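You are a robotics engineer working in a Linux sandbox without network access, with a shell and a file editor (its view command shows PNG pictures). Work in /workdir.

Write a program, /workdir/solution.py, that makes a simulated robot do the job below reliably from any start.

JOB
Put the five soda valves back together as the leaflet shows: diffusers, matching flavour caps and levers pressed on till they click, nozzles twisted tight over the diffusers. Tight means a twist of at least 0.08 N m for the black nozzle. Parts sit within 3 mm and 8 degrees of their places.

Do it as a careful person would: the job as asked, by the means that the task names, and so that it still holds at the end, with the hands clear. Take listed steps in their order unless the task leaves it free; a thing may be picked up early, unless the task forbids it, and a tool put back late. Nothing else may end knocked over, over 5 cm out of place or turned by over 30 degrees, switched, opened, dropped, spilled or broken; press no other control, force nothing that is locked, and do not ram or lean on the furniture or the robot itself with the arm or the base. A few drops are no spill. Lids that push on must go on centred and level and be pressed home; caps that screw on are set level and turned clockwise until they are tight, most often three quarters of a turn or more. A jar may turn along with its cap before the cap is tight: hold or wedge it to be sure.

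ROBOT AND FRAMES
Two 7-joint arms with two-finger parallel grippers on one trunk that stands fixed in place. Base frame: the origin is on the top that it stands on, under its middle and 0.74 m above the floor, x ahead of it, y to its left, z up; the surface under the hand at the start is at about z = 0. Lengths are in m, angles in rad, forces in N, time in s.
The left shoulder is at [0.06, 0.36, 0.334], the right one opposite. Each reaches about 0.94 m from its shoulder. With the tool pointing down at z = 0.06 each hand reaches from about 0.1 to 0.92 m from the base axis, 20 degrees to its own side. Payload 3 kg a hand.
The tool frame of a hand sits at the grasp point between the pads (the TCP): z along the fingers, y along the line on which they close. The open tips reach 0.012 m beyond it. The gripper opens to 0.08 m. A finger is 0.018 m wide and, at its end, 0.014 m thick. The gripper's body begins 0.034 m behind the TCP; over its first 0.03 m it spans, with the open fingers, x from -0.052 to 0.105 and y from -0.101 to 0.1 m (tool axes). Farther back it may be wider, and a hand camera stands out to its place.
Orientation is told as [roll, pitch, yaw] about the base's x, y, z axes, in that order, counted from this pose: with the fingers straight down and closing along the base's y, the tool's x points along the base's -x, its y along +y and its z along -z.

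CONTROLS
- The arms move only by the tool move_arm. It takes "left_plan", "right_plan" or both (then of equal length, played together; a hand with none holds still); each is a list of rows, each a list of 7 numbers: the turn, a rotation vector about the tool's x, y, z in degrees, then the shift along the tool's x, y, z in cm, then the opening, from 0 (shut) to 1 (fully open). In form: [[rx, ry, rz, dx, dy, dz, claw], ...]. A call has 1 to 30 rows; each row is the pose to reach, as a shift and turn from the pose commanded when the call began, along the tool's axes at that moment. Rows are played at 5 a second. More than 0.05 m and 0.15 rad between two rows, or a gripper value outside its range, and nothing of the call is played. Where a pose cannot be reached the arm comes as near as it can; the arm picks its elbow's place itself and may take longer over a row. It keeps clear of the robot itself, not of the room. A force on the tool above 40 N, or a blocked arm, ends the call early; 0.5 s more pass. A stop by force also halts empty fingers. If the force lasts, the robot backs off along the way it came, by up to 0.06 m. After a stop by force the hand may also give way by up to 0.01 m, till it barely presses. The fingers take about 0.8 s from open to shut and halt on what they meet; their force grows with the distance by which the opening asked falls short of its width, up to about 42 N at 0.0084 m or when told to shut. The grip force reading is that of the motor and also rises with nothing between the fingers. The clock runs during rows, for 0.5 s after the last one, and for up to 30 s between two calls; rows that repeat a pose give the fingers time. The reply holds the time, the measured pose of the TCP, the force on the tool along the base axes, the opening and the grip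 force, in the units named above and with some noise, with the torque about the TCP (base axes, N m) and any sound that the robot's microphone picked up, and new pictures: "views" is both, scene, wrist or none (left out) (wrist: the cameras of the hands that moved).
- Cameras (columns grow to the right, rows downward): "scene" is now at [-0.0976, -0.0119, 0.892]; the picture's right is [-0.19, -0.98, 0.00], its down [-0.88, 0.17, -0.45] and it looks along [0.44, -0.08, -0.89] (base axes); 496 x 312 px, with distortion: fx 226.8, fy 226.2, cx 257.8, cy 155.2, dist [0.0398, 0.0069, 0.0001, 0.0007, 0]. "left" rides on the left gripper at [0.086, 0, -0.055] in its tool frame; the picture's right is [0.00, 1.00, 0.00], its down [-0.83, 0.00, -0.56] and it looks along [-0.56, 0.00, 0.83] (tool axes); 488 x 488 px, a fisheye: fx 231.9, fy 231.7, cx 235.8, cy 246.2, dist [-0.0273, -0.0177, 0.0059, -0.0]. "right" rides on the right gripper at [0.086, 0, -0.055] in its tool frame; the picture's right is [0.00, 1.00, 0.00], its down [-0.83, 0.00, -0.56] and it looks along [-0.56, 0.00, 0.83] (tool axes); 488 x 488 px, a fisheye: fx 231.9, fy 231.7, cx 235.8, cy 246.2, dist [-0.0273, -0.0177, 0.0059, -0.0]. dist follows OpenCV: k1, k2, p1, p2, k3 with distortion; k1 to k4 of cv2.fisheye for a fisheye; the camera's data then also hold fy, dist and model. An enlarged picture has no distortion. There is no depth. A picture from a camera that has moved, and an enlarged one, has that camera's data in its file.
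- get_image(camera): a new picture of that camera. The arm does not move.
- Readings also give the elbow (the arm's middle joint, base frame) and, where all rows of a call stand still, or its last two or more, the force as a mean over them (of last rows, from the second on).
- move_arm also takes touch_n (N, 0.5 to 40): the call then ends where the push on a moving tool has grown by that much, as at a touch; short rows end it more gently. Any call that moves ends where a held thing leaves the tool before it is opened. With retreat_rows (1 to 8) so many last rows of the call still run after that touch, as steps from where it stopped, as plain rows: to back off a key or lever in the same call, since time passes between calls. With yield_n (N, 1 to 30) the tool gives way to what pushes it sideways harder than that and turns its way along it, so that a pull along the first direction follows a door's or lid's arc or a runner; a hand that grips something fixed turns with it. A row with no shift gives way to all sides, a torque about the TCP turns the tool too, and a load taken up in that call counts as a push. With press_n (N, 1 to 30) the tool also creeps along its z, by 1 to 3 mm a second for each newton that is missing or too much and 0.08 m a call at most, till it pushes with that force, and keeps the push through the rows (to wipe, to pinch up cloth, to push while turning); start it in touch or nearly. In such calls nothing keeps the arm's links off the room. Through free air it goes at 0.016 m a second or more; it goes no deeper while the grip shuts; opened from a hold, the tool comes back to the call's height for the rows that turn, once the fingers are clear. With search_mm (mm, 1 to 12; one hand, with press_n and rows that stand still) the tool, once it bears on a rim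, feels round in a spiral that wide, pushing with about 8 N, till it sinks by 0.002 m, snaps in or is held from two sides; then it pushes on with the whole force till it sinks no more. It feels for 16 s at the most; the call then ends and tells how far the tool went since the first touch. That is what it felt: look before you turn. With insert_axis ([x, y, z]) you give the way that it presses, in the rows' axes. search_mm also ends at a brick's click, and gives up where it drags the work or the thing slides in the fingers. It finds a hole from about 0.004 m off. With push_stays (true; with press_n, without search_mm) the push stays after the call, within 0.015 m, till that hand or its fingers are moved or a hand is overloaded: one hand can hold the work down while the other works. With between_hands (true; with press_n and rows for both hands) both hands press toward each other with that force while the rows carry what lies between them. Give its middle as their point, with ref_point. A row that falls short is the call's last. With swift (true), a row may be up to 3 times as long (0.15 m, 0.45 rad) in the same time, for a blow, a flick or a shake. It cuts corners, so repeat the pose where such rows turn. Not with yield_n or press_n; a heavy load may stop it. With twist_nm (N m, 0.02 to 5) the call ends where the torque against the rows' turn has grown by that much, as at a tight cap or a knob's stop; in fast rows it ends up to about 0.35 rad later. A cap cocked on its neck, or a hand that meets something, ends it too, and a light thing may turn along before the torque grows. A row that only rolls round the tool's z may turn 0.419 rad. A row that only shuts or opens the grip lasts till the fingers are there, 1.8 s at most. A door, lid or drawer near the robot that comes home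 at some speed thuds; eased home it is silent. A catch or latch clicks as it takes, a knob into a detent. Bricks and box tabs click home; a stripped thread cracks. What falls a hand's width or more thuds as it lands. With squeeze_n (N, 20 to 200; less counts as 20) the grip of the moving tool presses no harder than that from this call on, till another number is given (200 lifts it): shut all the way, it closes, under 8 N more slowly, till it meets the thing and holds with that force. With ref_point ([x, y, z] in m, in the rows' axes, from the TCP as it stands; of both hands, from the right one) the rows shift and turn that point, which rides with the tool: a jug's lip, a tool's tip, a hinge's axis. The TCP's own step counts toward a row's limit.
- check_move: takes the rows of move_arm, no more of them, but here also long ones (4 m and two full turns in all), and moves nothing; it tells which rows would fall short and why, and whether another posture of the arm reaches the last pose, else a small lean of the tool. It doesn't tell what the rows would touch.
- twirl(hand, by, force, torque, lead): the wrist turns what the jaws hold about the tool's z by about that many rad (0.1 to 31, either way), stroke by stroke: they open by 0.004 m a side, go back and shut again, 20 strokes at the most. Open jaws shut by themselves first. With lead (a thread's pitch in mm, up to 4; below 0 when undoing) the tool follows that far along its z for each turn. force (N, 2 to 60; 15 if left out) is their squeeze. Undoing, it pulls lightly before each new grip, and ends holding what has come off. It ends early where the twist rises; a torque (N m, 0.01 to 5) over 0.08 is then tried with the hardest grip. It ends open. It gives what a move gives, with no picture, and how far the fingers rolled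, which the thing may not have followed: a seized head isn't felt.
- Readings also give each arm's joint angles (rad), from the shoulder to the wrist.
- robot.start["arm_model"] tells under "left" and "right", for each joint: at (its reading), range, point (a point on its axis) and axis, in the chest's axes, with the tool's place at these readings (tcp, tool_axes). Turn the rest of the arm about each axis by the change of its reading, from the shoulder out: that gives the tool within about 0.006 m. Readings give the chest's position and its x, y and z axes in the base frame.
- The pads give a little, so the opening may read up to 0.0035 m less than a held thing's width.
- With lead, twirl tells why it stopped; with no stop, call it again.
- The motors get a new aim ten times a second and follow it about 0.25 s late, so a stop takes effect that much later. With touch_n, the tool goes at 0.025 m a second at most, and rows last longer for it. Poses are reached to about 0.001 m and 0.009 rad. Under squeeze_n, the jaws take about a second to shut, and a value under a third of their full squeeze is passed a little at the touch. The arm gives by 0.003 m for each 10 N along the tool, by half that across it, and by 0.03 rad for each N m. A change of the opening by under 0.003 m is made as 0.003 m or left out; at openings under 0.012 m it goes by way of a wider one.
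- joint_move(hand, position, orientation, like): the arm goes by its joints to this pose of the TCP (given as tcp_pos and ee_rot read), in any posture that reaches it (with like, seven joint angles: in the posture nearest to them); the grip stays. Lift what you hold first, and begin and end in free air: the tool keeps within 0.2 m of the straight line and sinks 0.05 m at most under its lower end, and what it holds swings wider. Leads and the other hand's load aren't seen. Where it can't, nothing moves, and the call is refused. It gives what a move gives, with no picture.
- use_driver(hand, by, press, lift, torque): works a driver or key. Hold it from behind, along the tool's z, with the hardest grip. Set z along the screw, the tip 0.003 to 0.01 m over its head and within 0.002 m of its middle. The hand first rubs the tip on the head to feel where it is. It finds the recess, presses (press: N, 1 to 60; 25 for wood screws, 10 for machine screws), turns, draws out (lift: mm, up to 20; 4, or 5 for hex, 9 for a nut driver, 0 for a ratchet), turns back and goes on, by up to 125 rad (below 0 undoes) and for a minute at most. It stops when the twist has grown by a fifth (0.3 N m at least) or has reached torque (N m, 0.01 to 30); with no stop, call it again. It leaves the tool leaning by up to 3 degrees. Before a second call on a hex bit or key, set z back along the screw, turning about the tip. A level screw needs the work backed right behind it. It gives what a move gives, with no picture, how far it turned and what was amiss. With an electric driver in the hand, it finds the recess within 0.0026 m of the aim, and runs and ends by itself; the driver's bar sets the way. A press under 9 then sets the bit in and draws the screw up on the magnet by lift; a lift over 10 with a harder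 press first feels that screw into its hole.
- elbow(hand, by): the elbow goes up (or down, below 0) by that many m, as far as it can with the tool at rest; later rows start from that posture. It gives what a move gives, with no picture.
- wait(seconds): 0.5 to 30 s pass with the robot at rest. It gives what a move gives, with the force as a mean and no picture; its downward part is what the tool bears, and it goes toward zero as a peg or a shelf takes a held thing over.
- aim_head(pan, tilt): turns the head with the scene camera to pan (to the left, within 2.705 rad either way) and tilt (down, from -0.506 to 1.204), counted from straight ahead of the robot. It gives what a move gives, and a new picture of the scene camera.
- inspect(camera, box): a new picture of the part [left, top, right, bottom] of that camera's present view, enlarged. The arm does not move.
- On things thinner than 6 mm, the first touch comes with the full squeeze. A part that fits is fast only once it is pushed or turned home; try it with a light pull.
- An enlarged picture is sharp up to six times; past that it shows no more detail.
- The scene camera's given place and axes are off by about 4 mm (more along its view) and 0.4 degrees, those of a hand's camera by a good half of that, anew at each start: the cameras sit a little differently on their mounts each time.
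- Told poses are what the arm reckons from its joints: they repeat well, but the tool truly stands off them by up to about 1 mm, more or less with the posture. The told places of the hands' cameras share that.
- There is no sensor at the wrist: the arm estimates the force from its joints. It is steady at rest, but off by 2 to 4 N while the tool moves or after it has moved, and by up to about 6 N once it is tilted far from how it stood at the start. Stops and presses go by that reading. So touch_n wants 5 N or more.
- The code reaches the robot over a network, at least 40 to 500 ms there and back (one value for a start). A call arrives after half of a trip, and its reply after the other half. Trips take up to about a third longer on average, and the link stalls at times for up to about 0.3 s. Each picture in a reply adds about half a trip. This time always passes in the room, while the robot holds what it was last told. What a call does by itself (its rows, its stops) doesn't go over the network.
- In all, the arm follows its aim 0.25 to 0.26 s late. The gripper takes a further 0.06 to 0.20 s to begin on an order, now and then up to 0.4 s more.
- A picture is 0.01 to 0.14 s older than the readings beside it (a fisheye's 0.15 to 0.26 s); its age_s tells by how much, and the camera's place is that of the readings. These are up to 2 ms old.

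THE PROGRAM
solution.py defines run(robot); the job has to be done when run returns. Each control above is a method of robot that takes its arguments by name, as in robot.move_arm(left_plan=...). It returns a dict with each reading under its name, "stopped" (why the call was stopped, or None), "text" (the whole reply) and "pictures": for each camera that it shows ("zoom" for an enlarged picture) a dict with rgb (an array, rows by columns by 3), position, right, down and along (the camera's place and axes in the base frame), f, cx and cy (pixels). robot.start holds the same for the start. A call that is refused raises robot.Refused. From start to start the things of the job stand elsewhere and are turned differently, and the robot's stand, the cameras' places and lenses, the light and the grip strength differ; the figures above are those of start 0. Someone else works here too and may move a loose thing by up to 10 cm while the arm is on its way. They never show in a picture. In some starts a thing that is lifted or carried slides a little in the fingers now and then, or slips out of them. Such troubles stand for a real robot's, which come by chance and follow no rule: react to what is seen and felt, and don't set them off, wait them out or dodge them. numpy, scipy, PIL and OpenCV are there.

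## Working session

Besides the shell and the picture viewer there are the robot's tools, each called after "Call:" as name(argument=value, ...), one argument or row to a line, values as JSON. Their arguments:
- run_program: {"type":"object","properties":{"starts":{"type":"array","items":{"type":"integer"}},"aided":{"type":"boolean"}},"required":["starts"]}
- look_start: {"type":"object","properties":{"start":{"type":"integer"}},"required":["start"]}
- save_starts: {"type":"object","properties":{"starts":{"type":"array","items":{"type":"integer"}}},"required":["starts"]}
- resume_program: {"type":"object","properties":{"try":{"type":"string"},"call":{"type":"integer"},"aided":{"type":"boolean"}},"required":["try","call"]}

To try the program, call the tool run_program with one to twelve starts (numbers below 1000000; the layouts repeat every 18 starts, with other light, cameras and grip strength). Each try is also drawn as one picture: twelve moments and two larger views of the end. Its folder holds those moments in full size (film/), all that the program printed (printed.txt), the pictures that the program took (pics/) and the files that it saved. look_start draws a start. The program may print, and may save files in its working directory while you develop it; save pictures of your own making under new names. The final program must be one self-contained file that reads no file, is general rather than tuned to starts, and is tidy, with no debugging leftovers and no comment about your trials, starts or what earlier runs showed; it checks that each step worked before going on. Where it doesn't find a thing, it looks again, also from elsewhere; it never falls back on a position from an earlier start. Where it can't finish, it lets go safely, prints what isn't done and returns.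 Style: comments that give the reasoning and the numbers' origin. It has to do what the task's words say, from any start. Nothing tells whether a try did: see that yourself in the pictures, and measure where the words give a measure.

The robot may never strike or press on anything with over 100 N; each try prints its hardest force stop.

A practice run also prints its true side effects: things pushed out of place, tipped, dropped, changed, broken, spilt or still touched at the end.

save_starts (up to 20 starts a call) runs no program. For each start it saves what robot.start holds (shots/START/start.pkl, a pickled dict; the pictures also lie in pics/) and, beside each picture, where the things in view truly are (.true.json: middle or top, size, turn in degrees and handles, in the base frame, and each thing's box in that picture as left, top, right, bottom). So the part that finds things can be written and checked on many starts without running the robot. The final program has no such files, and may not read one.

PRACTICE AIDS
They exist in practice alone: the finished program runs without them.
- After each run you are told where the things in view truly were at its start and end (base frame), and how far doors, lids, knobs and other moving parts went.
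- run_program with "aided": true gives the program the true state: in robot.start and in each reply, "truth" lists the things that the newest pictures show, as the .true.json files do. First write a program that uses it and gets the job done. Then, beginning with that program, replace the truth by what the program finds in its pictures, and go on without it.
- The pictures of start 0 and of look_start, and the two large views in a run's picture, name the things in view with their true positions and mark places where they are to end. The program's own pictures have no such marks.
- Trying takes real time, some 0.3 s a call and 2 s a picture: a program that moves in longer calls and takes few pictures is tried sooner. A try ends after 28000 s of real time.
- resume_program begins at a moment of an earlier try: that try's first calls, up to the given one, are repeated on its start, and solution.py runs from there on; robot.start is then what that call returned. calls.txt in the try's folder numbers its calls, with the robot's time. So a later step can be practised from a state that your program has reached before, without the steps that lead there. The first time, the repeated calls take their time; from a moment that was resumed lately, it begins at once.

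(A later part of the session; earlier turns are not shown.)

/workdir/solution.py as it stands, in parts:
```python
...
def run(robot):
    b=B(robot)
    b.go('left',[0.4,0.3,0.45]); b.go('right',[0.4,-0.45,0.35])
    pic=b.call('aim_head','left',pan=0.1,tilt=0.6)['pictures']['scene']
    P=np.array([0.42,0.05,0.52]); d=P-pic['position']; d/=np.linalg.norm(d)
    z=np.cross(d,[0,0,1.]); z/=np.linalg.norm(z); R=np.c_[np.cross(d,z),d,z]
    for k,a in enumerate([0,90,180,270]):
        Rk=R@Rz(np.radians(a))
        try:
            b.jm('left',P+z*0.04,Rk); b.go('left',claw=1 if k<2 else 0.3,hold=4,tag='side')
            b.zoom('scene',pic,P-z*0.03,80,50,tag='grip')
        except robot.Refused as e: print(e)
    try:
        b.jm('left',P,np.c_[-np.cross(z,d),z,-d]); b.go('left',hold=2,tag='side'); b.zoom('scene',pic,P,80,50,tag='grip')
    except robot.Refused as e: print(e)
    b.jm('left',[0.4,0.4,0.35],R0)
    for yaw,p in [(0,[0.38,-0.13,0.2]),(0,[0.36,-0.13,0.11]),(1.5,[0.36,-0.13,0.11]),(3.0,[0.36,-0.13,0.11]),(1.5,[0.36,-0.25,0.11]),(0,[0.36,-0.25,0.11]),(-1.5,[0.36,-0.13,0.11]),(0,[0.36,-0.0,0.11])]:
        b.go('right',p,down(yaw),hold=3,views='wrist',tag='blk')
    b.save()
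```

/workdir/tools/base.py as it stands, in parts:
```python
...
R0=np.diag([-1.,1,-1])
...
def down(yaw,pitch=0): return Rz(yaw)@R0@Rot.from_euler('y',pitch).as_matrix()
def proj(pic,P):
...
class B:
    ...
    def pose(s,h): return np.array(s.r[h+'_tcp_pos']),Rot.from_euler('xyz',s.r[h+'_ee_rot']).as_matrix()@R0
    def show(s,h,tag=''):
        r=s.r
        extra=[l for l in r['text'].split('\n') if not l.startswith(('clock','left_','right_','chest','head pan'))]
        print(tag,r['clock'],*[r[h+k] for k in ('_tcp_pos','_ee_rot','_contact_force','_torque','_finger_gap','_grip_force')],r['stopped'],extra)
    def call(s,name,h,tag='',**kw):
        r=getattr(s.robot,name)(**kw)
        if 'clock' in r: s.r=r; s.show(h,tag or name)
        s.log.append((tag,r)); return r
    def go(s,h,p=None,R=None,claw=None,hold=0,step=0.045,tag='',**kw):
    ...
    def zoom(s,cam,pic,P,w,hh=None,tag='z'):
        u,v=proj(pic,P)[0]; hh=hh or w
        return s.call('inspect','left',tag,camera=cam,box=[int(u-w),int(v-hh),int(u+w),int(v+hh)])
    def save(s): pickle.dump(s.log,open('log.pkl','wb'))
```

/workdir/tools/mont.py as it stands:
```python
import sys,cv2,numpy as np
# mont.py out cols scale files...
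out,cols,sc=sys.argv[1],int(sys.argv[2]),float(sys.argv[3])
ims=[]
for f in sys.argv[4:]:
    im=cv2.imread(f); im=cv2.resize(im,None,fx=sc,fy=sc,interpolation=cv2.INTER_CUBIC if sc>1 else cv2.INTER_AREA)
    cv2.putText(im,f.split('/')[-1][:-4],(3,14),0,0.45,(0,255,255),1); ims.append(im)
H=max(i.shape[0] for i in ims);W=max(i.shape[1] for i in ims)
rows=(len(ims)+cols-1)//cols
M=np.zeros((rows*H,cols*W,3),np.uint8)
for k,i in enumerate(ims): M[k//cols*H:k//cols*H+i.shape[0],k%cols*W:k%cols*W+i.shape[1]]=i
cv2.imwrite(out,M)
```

View /tmp/a.png

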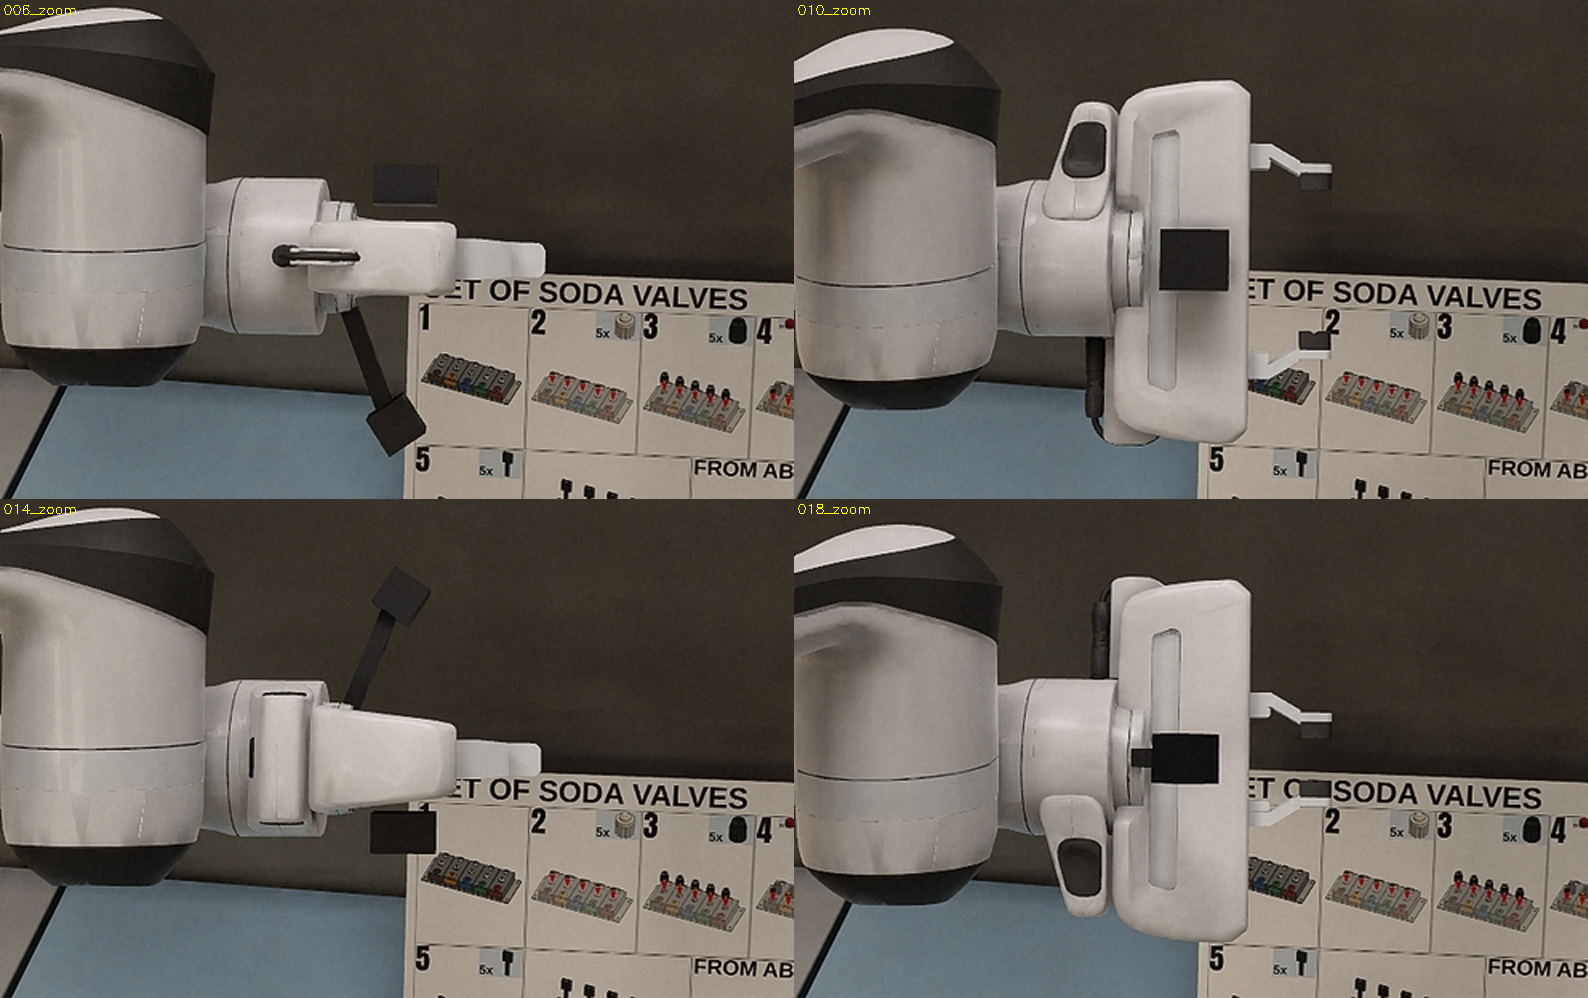

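View /tmp/b.png

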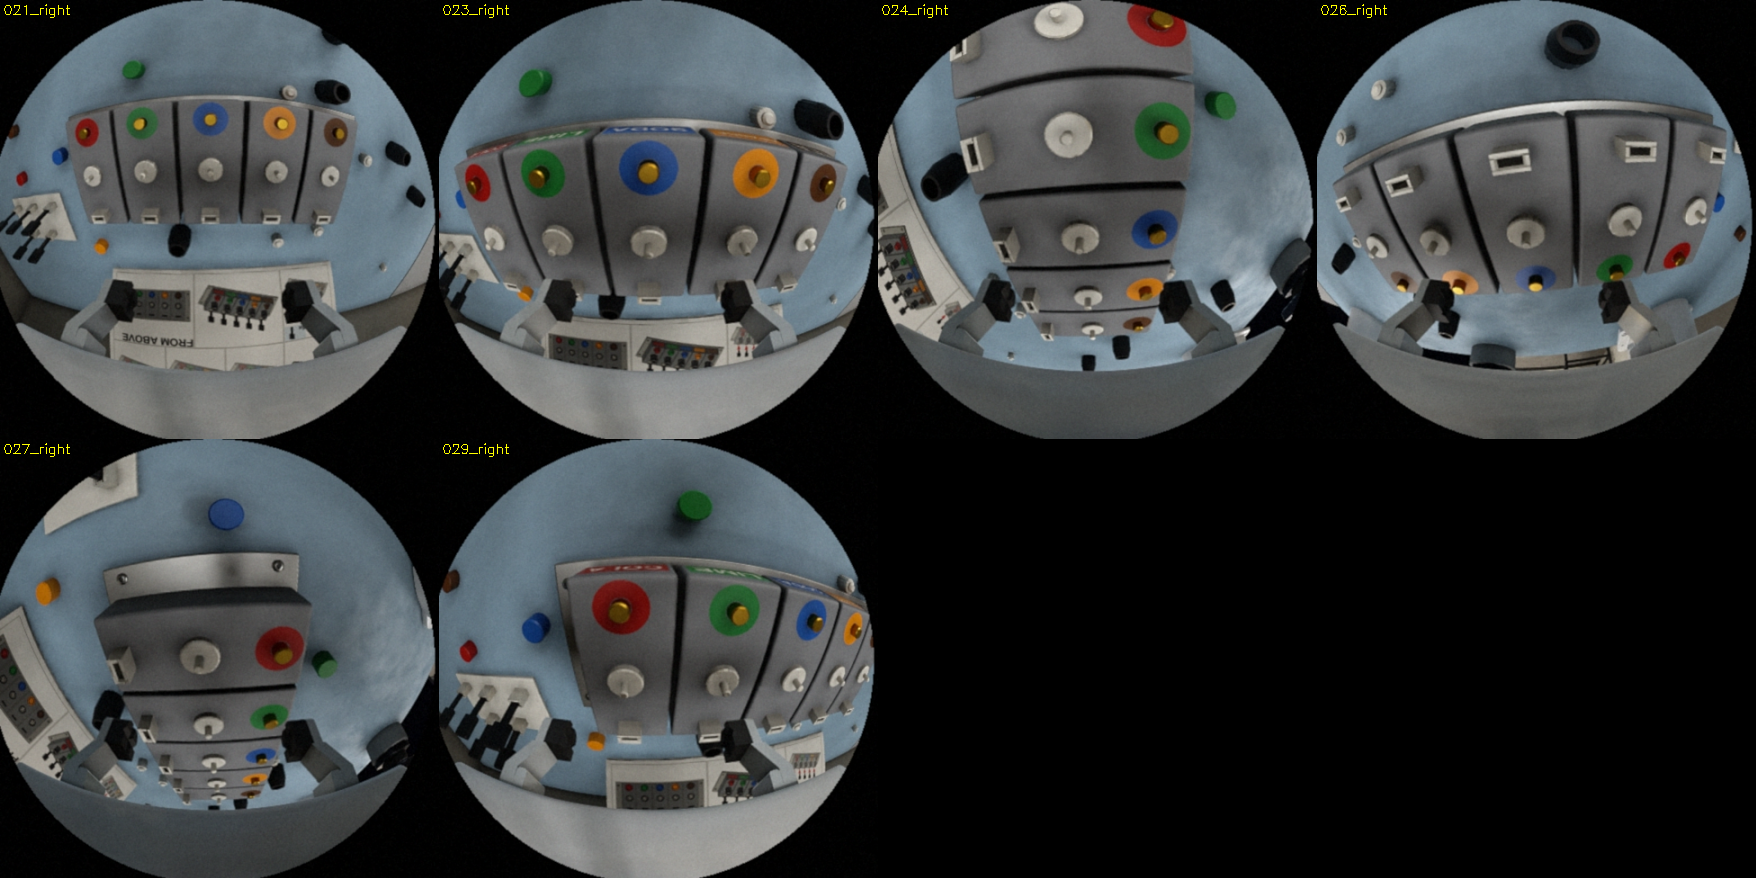

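```bash
cd /workdir; cat > /tmp/g.py <<'EOF'
import sys; sys.path.insert(0,'tools')
from base import *
L=pickle.load(open('runs/004_start0/log.pkl','rb'))
ims=[];k=0
for tag,r in L:
    if tag=='side': p=np.array(r['left_tcp_pos']);R=Rot.from_euler('xyz',r['left_ee_rot']).as_matrix()@R0
    if tag=='grip':
        pic=r['pictures']['zoom']; ax=0 if k%2==0 else 1; k+=1
        s=3500; zz,aa=np.meshgrid(np.arange(-0.2,0.03,1/s),np.arange(-0.12,0.12,1/s))
        P=p+zz.reshape(-1,1)*R[:,2]+aa.reshape(-1,1)*R[:,ax]
        uv=proj(pic,P).astype(np.float32).reshape(*zz.shape,2)
        im=cv2.remap(pic['rgb'][...,::-1].copy(),uv[...,0],uv[...,1],cv2.INTER_CUBIC); im=(255*(im/255.)**0.6).astype(np.uint8)
        for g in range(-200,121,20):
            x=int((g/1000+0.2)*s);y=int((g/1000+0.12)*s)
            im[::3,x:x+1]=(0,255,0);im[max(y,0):max(y+1,0),::3]=(0,255,0)
            cv2.putText(im,str(g),(x,12),0,0.4,(0,255,255));cv2.putText(im,str(g),(0,y),0,0.4,(0,0,255))
        ims.append(im)
cv2.imwrite('/tmp/a.png',np.hstack([ims[2],ims[1]]))
EOF
python3 /tmp/g.py
cat tools/base.py > solution.py; cat >> solution.py <<'EOF'
def run(robot):
    b=B(robot)
    b.go('left',[0.4,0.4,0.35])
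    h='right'
    for yaw,p in [(0,[0.38,-0.13,0.10]),(1.57,[0.38,-0.13,0.10])]:
        if yaw==0: b.go(h,[0.38,-0.13,0.2])
        pic=b.go(h,p,down(yaw),hold=5,views='wrist',tag='blk')['pictures'][h]
        p,R=b.pose(h)
        if yaw==0:
            b.zoom(h,pic,p+R[:,1]*0.043,45,tag='pad'); print(b.log[-1][1]['text'])
        for q in [(0.32,-0.13,0.05),(0.372,-0.13,0.05),(0.43,-0.13,0.05)]:
            b.zoom(h,pic,q,45,tag='feat')
    for c in (0.3,0.0):
        pic=b.go(h,claw=c,hold=5,views='wrist',tag='shut')['pictures'][h]
        b.zoom(h,pic,p,70,tag='pad')
    b.zoom(h,pic,pic['position']+pic['along'],200,tag='wide'); print(b.log[-1][1]['text'],{a:v for a,v in b.log[-1][1]['pictures']['zoom'].items() if a!='rgb'})
    b.zoom(h,pic,pic['position']+pic['along'],120,tag='wide'); print(b.log[-1][1]['text'],{a:v for a,v in b.log[-1][1]['pictures']['zoom'].items() if a!='rgb'})
    b.go(h,[0.348,-0.13,0.07],down(0),hold=2)
    b.go(h,[0.40,-0.13,0.09],down(0),hold=2)
    b.go(h,[0.40,-0.13,0.07],down(0),hold=2)
    b.go(h,[0.40,-0.13,0.04],touch_n=6,step=0.002,tag='touch top')
    b.call('wait',h,seconds=1)
    b.go(h,[0.40,-0.13,0.15])
    b.go(h,[0.24,-0.13,0.15])
    b.go(h,[0.24,-0.13,0.03])
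    b.go(h,[0.24,-0.13,0.0],touch_n=6,step=0.002,tag='touch table')
    b.call('wait',h,seconds=1)
    b.go(h,[0.24,-0.13,0.15])
    b.save()
EOF
sed -i '/0.348,-0.13,0.07/d' solution.py
```

```text
(no output)
```

View /tmp/a.png

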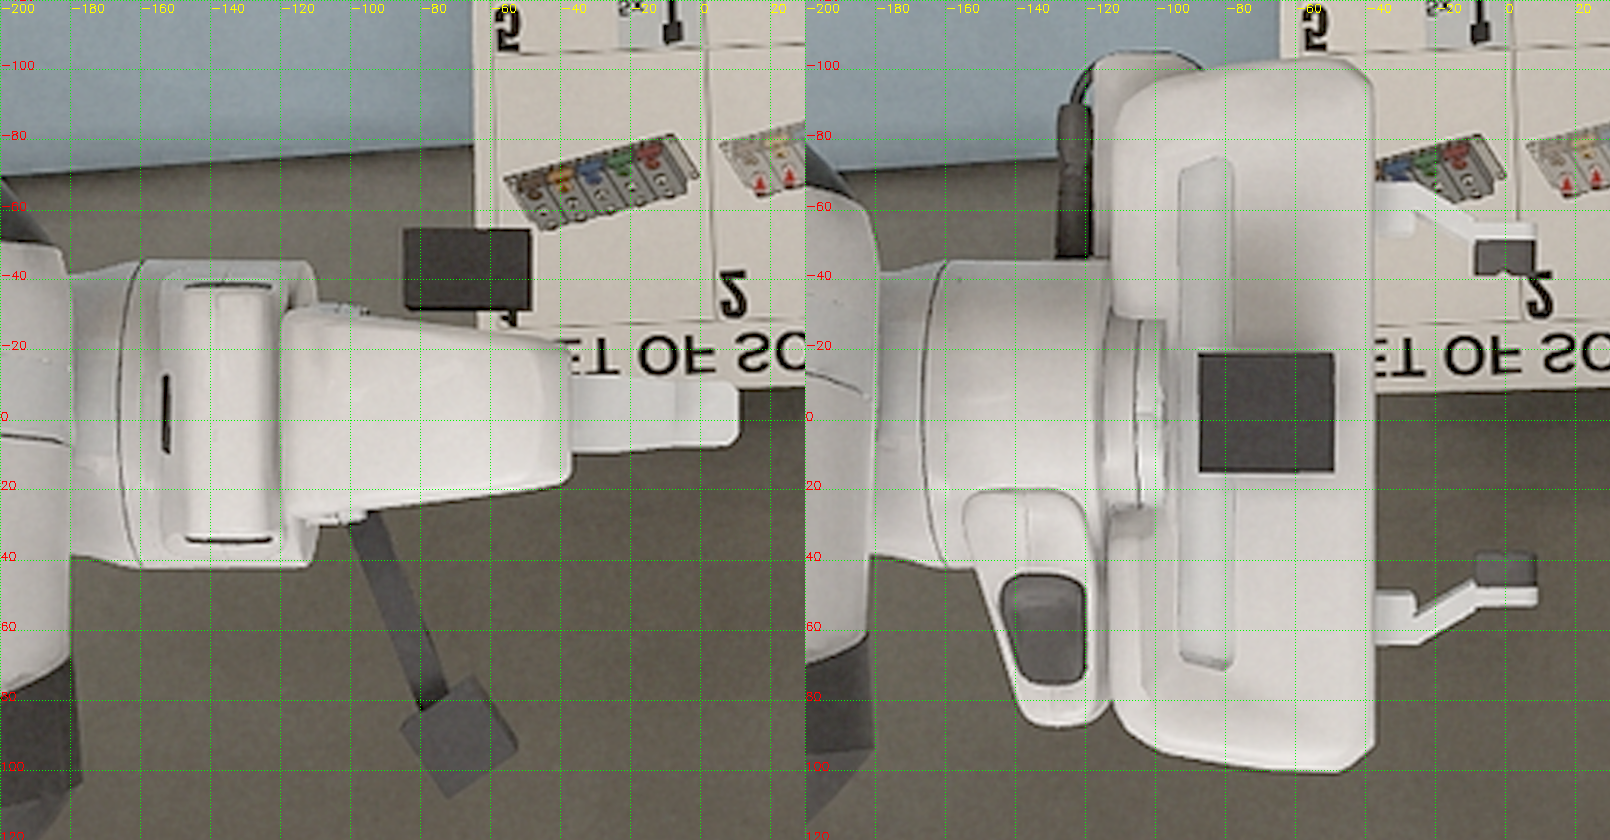

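Call:
run_program(
  starts=[0],
  aided=true,
)

```text
start 0: the program ran to its end; ended at 36 s after 27 calls; force stops 2, the hardest at 40 N; side effects: none; picture: runs/005_start0/film.png
truly, at the start (base frame, m): white diffuser middle [0.347, 0.097, 0.011], turned -175.0 degrees; white diffuser middle [0.278, -0.041, 0.011], turned -128.0 degrees; white diffuser middle [0.594, 0.296, 0.011], turned 70.0 degrees; white diffuser middle [0.493, -0.026, 0.011], turned 111.0 degrees; white diffuser middle [0.472, 0.039, 0.011], turned -174.0 degrees; black nozzle middle [0.39, 0.275, 0.022], turned -32.0 degrees; black nozzle middle [0.264, 0.014, 0.022], turned -69.0 degrees; black nozzle middle [0.32, 0.166, 0.022], turned -40.0 degrees; black nozzle middle [0.17, 0.027, 0.022], turned 72.0 degrees; black nozzle middle [0.484, -0.176, 0.022], turned 136.0 degrees; brown flavour cap middle [0.272, -0.472, 0.009], turned -142.0 degrees; orange flavour cap middle [0.512, -0.323, 0.009], turned 150.0 degrees; blue flavour cap middle [0.342, -0.353, 0.009], turned -178.0 degrees; green flavour cap middle [0.247, -0.219, 0.009], turned 23.0 degrees; red flavour cap middle [0.365, -0.476, 0.009], turned 130.0 degrees; cup lever middle [0.425, -0.405, 0.05], turned -90.0 degrees
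truly, at the end (base frame, m): white diffuser middle [0.347, 0.097, 0.011], turned -175.0 degrees; white diffuser middle [0.278, -0.041, 0.011], turned -128.0 degrees; white diffuser middle [0.594, 0.296, 0.011], turned 70.0 degrees; white diffuser middle [0.493, -0.026, 0.011], turned 111.0 degrees; white diffuser middle [0.472, 0.039, 0.011], turned -174.0 degrees; black nozzle middle [0.39, 0.275, 0.022], turned -32.0 degrees; black nozzle middle [0.264, 0.014, 0.022], turned -69.0 degrees; black nozzle middle [0.32, 0.166, 0.022], turned -40.0 degrees; black nozzle middle [0.17, 0.027, 0.022], turned 72.0 degrees; black nozzle middle [0.484, -0.176, 0.022], turned 136.0 degrees; brown flavour cap middle [0.272, -0.472, 0.009], turned -142.0 degrees; orange flavour cap middle [0.512, -0.323, 0.009], turned 150.0 degrees; blue flavour cap middle [0.342, -0.353, 0.009], turned -178.0 degrees; green flavour cap middle [0.247, -0.219, 0.009], turned 23.0 degrees; red flavour cap middle [0.365, -0.476, 0.009], turned 130.0 degrees; cup lever middle [0.425, -0.405, 0.05], turned -90.0 degrees
0.0 33.0 None ["right joints allow a turn about the tool's z of: [1.396, -5.061]"]
move_arm 22.0 [0.4002, -0.1305, 0.0696] [0.0, 0.003, 0.0] [-0.5, 1.5, -0.4] [-0.19, -0.06, 0.1] 0.0 32.8 None ["right joints allow a turn about the tool's z of: [2.269, -5.061]"]
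touch top 23.7 [0.3996, -0.1305, 0.0641] [0.0, 0.003, 0.0] [-2.8, 0.8, 1.8] [-0.13, -0.31, 0.05] 0.0 0.0 stopped in row 6 (right hand): the force on the tool passed its limit at 40 N (the readings are from after the stop); the commanded pose is now the measured one ["right joints allow a turn about the tool's z of: [2.269, -5.061]", 'stops so far: 1, the hardest at 40 N', 'stopped in row 6 (right hand): the force on the tool passed its limit at 40 N (the readings are from after the stop); the commanded pose is now the measured one']
wait 25.4 [0.4001, -0.1303, 0.0623] [0.0, 0.003, 0.0] [-3.5, 2.1, 2.6] [-0.31, -0.35, 0.1] 0.0 0.1 None ['stops so far: 1, the hardest at 40 N']
move_arm 26.3 [0.4005, -0.1293, 0.148] [0.002, 0.0, 0.002] [1.2, 2.8, 0.5] [-0.29, 0.24, -0.04] 0.0 0.0 None ["right joints allow a turn about the tool's z of: [1.571, -4.189]", 'stops so far: 1, the hardest at 40 N']
move_arm 27.7 [0.2402, -0.1311, 0.1478] [0.0, -0.003, 0.0] [0.2, 1.7, 0.9] [-0.06, 0.09, 0.13] 0.0 0.2 None ["right joints allow a turn about the tool's z of: [1.92, -4.189]", 'stops so far: 1, the hardest at 40 N']
move_arm 30.0 [0.2409, -0.1301, 0.028] [-0.002, 0.002, 0.002] [0.4, 1.4, 1.6] [-0.29, 0.04, 0.23] 0.0 0.1 None ["right joints allow a turn about the tool's z of: [2.094, -3.491]", 'stops so far: 1, the hardest at 40 N']
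touch table 32.5 [0.2407, -0.13, 0.0126] [0.0, 0.0, 0.002] [1.2, 1.7, -0.1] [-0.22, 0.14, 0.24] 0.0 0.0 stopped in row 10 (right hand): the force on the tool passed its limit at 40 N (the readings are from after the stop); the commanded pose is now the measured one ["right joints allow a turn about the tool's z of: [2.269, -0.698]", 'stops so far: 2, the hardest at 40 N', 'stopped in row 10 (right hand): the force on the tool passed its limit at 40 N (the readings are from after the stop); the commanded pose is now the measured one']
wait 34.1 [0.2408, -0.13, 0.0126] [0.0, 0.002, 0.002] [1.2, 1.6, -0.1] [-0.2, 0.16, 0.22] 0.0 0.1 None ['stops so far: 2, the hardest at 40 N']
move_arm 35.5 [0.2403, -0.1306, 0.15] [0.002, 0.002, 0.0] [1.8, 2.1, 0.8] [-0.25, 0.09, -0.03] 0.0 0.0 None ["right joints allow a turn about the tool's z of: [1.92, -4.189]", 'stops so far: 2, the hardest at 40 N']
```

```bash
cd /workdir; P=runs/005_start0/pics; grep -i "times" runs/005_start0/printed.txt | cut -c1-420; python3 tools/mont.py /tmp/a.png 4 0.9 $P/*_zoom.png
```

```text
3.43 times; it has an f, cx and cy of its own
0.49 times; it has an f, cx and cy of its own {'position': array([ 0.3804, -0.2155,  0.1539]), 'right': array([-1.    ,  0.0028,  0.0019]), 'down': array([0.0033, 0.8277, 0.5612]), 'along': array([-0.    ,  0.5612, -0.8277]), 'f': 113.8, 'cx': 243.8, 'cy': 243.8, 'age_s': 0.181}
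1.60 times; it has an f, cx and cy of its own {'position': array([ 0.3804, -0.2155,  0.1539]), 'right': array([-1.    ,  0.0028,  0.0019]), 'down': array([0.0033, 0.8277, 0.5612]), 'along': array([-0.    ,  0.5612, -0.8277]), 'f': 372.0, 'cx': 245.9, 'cy': 244.4, 'age_s': 0.181}
```

View /tmp/a.png

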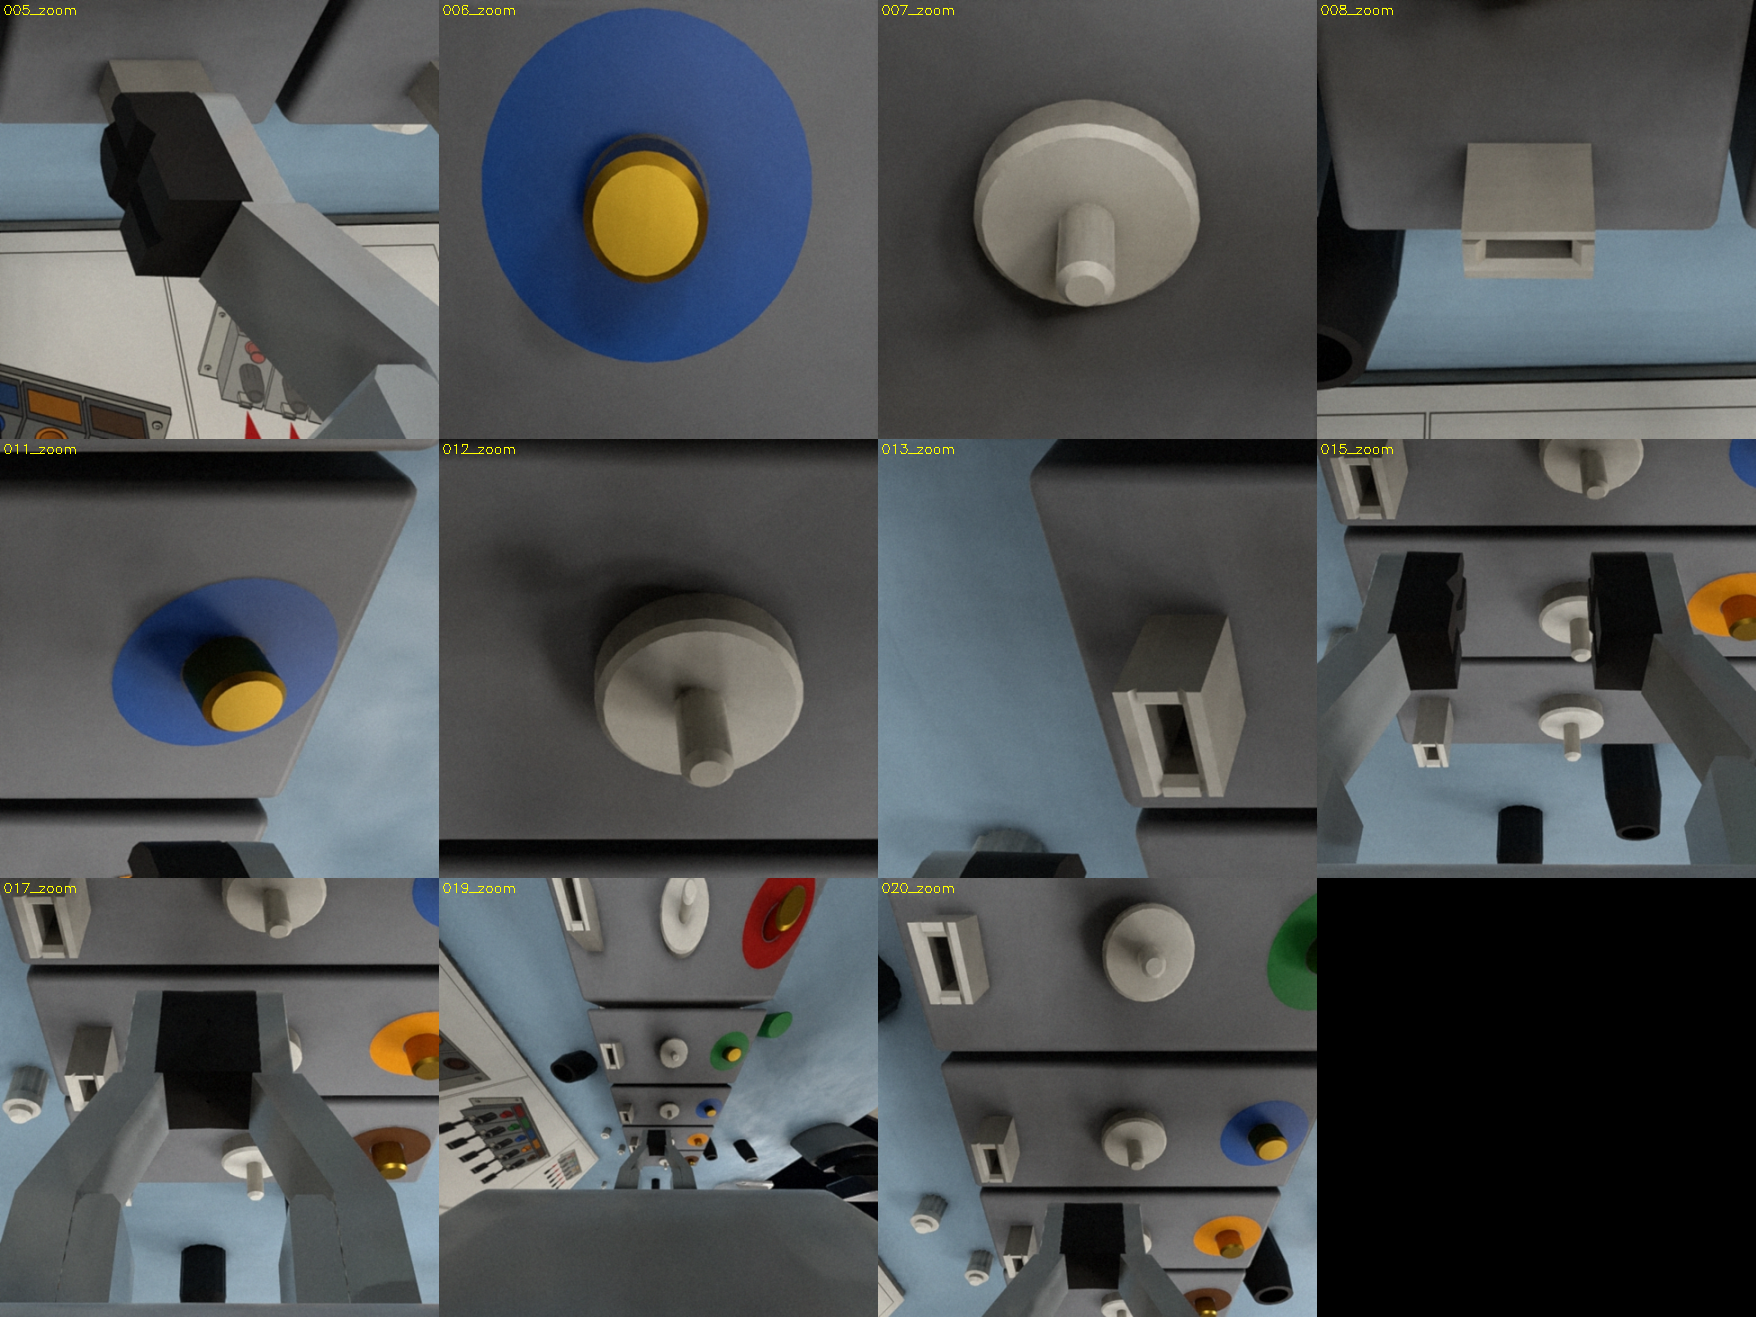

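```bash
cd /workdir; cat > /tmp/g.py <<'EOF'
import sys; sys.path.insert(0,'tools')
from base import *
from scipy.optimize import least_squares
from scipy.ndimage import map_coordinates
L=pickle.load(open('runs/004_start0/log.pkl','rb'))
V=[]
for tag,r in L:
    if tag=='blk':
        p=np.array(r['right_tcp_pos']);R=Rot.from_euler('xyz',r['right_ee_rot']).as_matrix()@R0; pic=r['pictures']['right']
        C=np.c_[pic['right'],pic['down'],pic['along']]
        print(np.round(R.T@(pic['position']-p),4),np.round((R.T@C).ravel(),4)); V.append(pic)
def cor(pic,c):
    C=np.c_[pic['right'],pic['down'],pic['along']]; q=dict(pic); q['position']=pic['position']+C@c[:3]; C=C@Rot.from_rotvec(c[3:6]).as_matrix(); q['right'],q['down'],q['along']=C.T; return q
ang=np.linspace(0,2*np.pi,36,endpoint=False)
def pts(x,dr=0):
    c=np.c_[x[6]+x[10]*np.arange(-2,3),x[7]+x[9]*np.arange(-2,3),np.full(5,x[8])]
    return (c[:,None]+(x[11]+dr)*np.c_[np.cos(ang),np.sin(ang),0*ang]).reshape(-1,3)
x=np.r_[np.zeros(6),0.32,-0.13,0.051,0.07,0,0.017]
for w in (8,5,3,2):
    obs=[]
    for pic in V:
        q=cor(pic,x); u=proj(q,pts(x)); n=proj(q,pts(x,0.001))-u; n/=np.linalg.norm(n,axis=1)[:,None]
        t=np.arange(-w,w+.01,0.25); S=u[:,None]+t[None,:,None]*n[:,None]
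        im=pic['rgb'].astype(float); sat=cv2.GaussianBlur(im.max(2)-im.min(2),(0,0),0.7)
        pr=map_coordinates(sat,[S[...,1],S[...,0]],order=3); g=-np.gradient(pr,axis=1); k=g.argmax(1); ok=g.max(1)>2
        obs.append((u+n*t[k][:,None],n,ok))
    def res(x): return np.concatenate([(((proj(cor(pic,x),pts(x))-o)*n).sum(1))[ok] for pic,(o,n,ok) in zip(V,obs)]+[x[:3]/0.002,x[3:6]/0.004])
    s=least_squares(res,x,loss='cauchy',f_scale=0.5,x_scale=0.001); x=s.x; print(np.round(x,4),np.median(abs(s.fun)))
np.save('/tmp/c0r.npy',x[:6])
L=pickle.load(open('runs/005_start0/log.pkl','rb'))
Z=[cor(r['pictures']['zoom'],x) for t,r in L if t=='feat']
def tri(*a):
    A=np.zeros((3,3));b=np.zeros(3);rays=[]
    for pic,(u,v) in a:
        d=pic['along']+pic['right']*(u/0.9-pic['cx'])/pic['f']+pic['down']*(v/0.9-pic['cy'])/pic['f']; d/=np.linalg.norm(d); M=np.eye(3)-np.outer(d,d);A+=M;b+=M@pic['position'];rays.append((M,pic['position']))
    P=np.linalg.solve(A,b); return np.round(P,4),[round(float(np.linalg.norm(M@(P-o))),5) for M,o in rays],[round(float((P-pic['position'])@pic['along']/pic['f']/0.9*1000),4) for pic,_ in a]
print('stud top',tri((Z[0],(645-439,220)),(Z[3],(245,705-439))))
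print('pin top',tri((Z[1],(1085-878,290)),(Z[4],(707-439,772-439))))
print('boss top',tri((Z[1],(1087-878,222)),(Z[4],(699-439,705-439))))
print('slot top a',tri((Z[2],(1462-1317,232)),(Z[5],(1202-878,693-439))))
print('slot top b',tri((Z[2],(1593-1317,278)),(Z[5],(1143-878,796-439))))
print('slot foot',tri((Z[2],(1468-1317,143)),(Z[5],(1229-878,615-439))))
s=4000; xx,yy=np.meshgrid(np.arange(0.48,0.26,-1/s),np.arange(0.1,-0.36,-1/s),indexing='ij')
q=cor(V[0],x); uv=proj(q,np.c_[xx.ravel(),yy.ravel(),xx.ravel()*0+x[8]]).astype(np.float32).reshape(*xx.shape,2)
im=cv2.remap(q['rgb'][...,::-1].copy(),uv[...,0],uv[...,1],cv2.INTER_CUBIC)
for g in range(-400,500,20):
    X=int((0.1-g/1000)*s);Y=int((0.48-g/1000)*s)
    if 0<=X<im.shape[1]: im[::3,X]=(0,255,0);cv2.putText(im,str(g),(X,12),0,0.4,(0,255,255))
    if 0<=Y<im.shape[0]: im[Y,::3]=(0,255,0);cv2.putText(im,str(g),(0,Y),0,0.4,(0,255,255))
cv2.imwrite('/tmp/a.png',im)
EOF
python3 /tmp/g.py
```

```text
[ 0.0853  0.     -0.0542] [-5.000e-04 -8.269e-01 -5.623e-01  1.000e+00 -8.000e-04  3.000e-04
 -8.000e-04 -5.623e-01  8.269e-01]
[ 0.0855 -0.0004 -0.0541] [-9.000e-04 -8.270e-01 -5.623e-01  1.000e+00 -1.000e-03 -1.000e-04
 -5.000e-04 -5.623e-01  8.270e-01]
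[ 0.0857 -0.0003 -0.0542] [-1.000e-03 -8.264e-01 -5.631e-01  1.000e+00 -4.000e-04 -1.200e-03
  8.000e-04 -5.632e-01  8.263e-01]
[ 0.0858 -0.0003 -0.054 ] [-5.000e-04 -8.272e-01 -5.618e-01  1.000e+00  1.000e-04 -1.100e-03
  1.000e-03 -5.618e-01  8.272e-01]
[ 0.0857 -0.0004 -0.0538] [-7.000e-04 -8.260e-01 -5.636e-01  1.000e+00 -2.000e-04 -8.000e-04
  5.000e-04 -5.635e-01  8.261e-01]
[ 0.0852 -0.     -0.0543] [-5.000e-04 -8.268e-01 -5.624e-01  1.000e+00  3.000e-04 -1.100e-03
  1.000e-03 -5.624e-01  8.268e-01]
[ 0.0853  0.0004 -0.054 ] [ 2.000e-04 -8.265e-01 -5.629e-01  1.000e+00 -0.000e+00  2.000e-04
 -1.000e-04 -5.629e-01  8.265e-01]
[ 0.0853 -0.0001 -0.0543] [-1.300e-03 -8.275e-01 -5.616e-01  1.000e+00 -9.000e-04 -9.000e-04
  2.000e-04 -5.616e-01  8.275e-01]
[ 2.200e-03 -1.000e-04 -3.000e-04  3.000e-03 -2.900e-03 -1.300e-03
  3.146e-01 -1.301e-01  5.220e-02  6.800e-02  1.000e-04  1.620e-02] 0.8826404085913688
[ 0.0019 -0.0013 -0.0004 -0.0005  0.0005 -0.0025  0.3136 -0.13    0.0515
  0.068   0.      0.0168] 0.2437303372789317
[ 1.900e-03 -1.400e-03 -3.000e-04 -7.000e-04  5.000e-04 -2.800e-03
  3.136e-01 -1.300e-01  5.140e-02  6.800e-02  0.000e+00  1.680e-02] 0.2325186850106781
[ 1.900e-03 -1.400e-03 -3.000e-04 -7.000e-04  6.000e-04 -2.900e-03
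  3.136e-01 -1.300e-01  5.140e-02  6.800e-02  0.000e+00  1.680e-02] 0.2443282690733828
stud top (array([ 0.3136, -0.1299,  0.0603]), [0.0001, 0.0001], [0.0948, 0.1469])
pin top (array([ 0.3653, -0.1299,  0.0685]), [0.0002, 0.0002], [0.1011, 0.1105])
boss top (array([ 0.3652, -0.1298,  0.0573]), [0.00011, 0.00011], [0.1094, 0.1191])
slot top a (array([ 0.4113, -0.1392,  0.0678]), [0.00028, 0.00028], [0.141, 0.1244])
slot top b (array([ 0.4224, -0.1203,  0.0677]), [0.00026, 0.00026], [0.1476, 0.1361])
slot foot (array([ 0.4113, -0.1393,  0.0519]), [0.00024, 0.00024], [0.1545, 0.1386])
```

View /tmp/a.png

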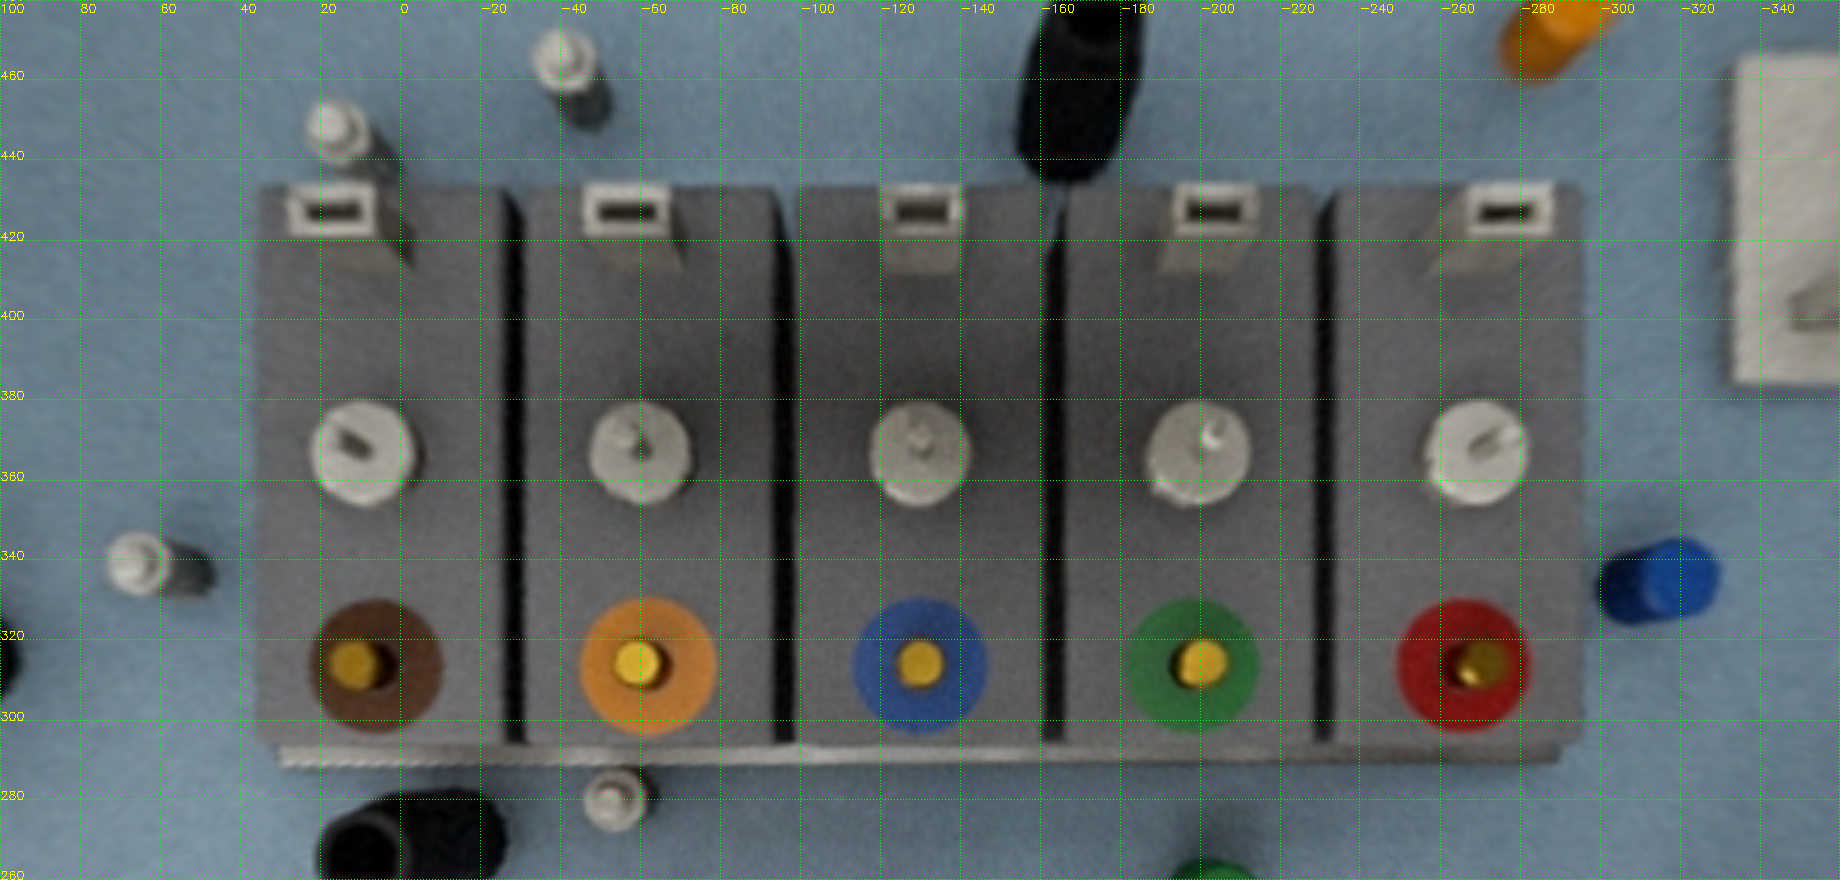

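```bash
cd /workdir; sed -i "s/('clock','left_','right_','chest','head pan')/('clock','left_','right_','chest','head pan','left joints','right joints','stopped')/" tools/base.py; cat tools/base.py > solution.py; cat >> solution.py <<'EOF'
def run(robot):
    b=B(robot)
    def pick(h,x,y,z,yaw,op,top=0.13):
        b.go(h,[x,y,max(top,0.15)],down(yaw),claw=1)
        pic=b.go(h,[x,y,z+0.06],hold=2,views='wrist')['pictures'][h]
        b.zoom(h,pic,[x,y,z*0.6],50,tag='part')
        b.go(h,[x,y,z],claw=op,hold=2,step=0.02)
        b.go(h,claw=0,tag='shut')
        pic=b.go(h,[x,y,top],hold=2,views='wrist',tag='lift',step=0.02)['pictures'][h]
        b.zoom(h,pic,[x,y,top-0.01],60,tag='held')
    h='left'
    b.go(h,[0.35,0.1,0.33])
    pick(h,0.347,0.097,0.016,1.57,0.55)
    b.go(h,[0.365,0.006,0.13],down(0))
    pic=b.go(h,[0.365,0.006,0.0685+0.016+0.003],hold=3,views='wrist',step=0.02)['pictures'][h]; b.zoom(h,pic,[0.365,0.006,0.07],50,tag='over')
    b.go(h,hold=3,press_n=25,search_mm=3,tag='press')
    b.zoom(h,pic,[0.365,0.006,0.075],50,tag='on')
    b.go(h,claw=0.6); pic=b.go(h,[0.365,0.006,0.13],hold=2,views='wrist')['pictures'][h]; b.zoom(h,pic,[0.365,0.006,0.07],50,tag='done')
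    pick(h,0.32,0.166,0.02,0,0.8)
    b.go(h,[0.365,0.006,0.13],down(0))
    pic=b.go(h,[0.365,0.006,0.057+0.02+0.003],hold=3,views='wrist',step=0.02)['pictures'][h]; b.zoom(h,pic,[0.365,0.006,0.07],60,tag='over')
    b.go(h,hold=3,press_n=10,search_mm=3,tag='press')
    b.zoom(h,pic,[0.365,0.006,0.075],60,tag='on')
    b.call('twirl',h,hand=h,by=8,force=30,torque=0.12,lead=2); b.cmd[h]=b.pose(h)
    b.go(h,claw=0.8); b.go(h,[0.365,0.006,0.15]); pic=b.go(h,R=down(0),hold=2,views='wrist')['pictures'][h]; b.zoom(h,pic,[0.365,0.006,0.07],50,tag='done')
    b.go(h,[0.35,0.4,0.25])
    h='right'
    pick(h,0.272,-0.472,0.016,0,0.7)
    b.go(h,[0.3135,0.006,0.13],down(0))
    pic=b.go(h,[0.3135,0.006,0.060+0.016+0.003],hold=3,views='wrist',step=0.02)['pictures'][h]; b.zoom(h,pic,[0.3135,0.006,0.065],60,tag='over')
    b.go(h,hold=3,press_n=25,search_mm=3,tag='press')
    b.zoom(h,pic,[0.3135,0.006,0.07],60,tag='on')
    b.go(h,claw=0.6); pic=b.go(h,[0.3135,0.006,0.15],hold=2,views='wrist')['pictures'][h]; b.zoom(h,pic,[0.3135,0.006,0.06],50,tag='done')
    pick(h,0.425,-0.405,0.082,1.5708,0.4,top=0.2)
    b.go(h,[0.4167,0.006,0.2])
    pic=b.go(h,[0.4167,0.006,0.068+0.076+0.003],hold=3,views='wrist',step=0.02)['pictures'][h]; b.zoom(h,pic,[0.4167,0.006,0.09],70,tag='over')
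    b.go(h,hold=3,press_n=25,search_mm=3,tag='press')
    b.zoom(h,pic,[0.4167,0.006,0.09],70,tag='on')
    b.go(h,claw=0.5); pic=b.go(h,[0.4167,0.006,0.2],hold=2,views='wrist')['pictures'][h]; b.zoom(h,pic,[0.38,0.006,0.08],90,tag='done')
    b.save()
EOF
```

```text
(no output)
```

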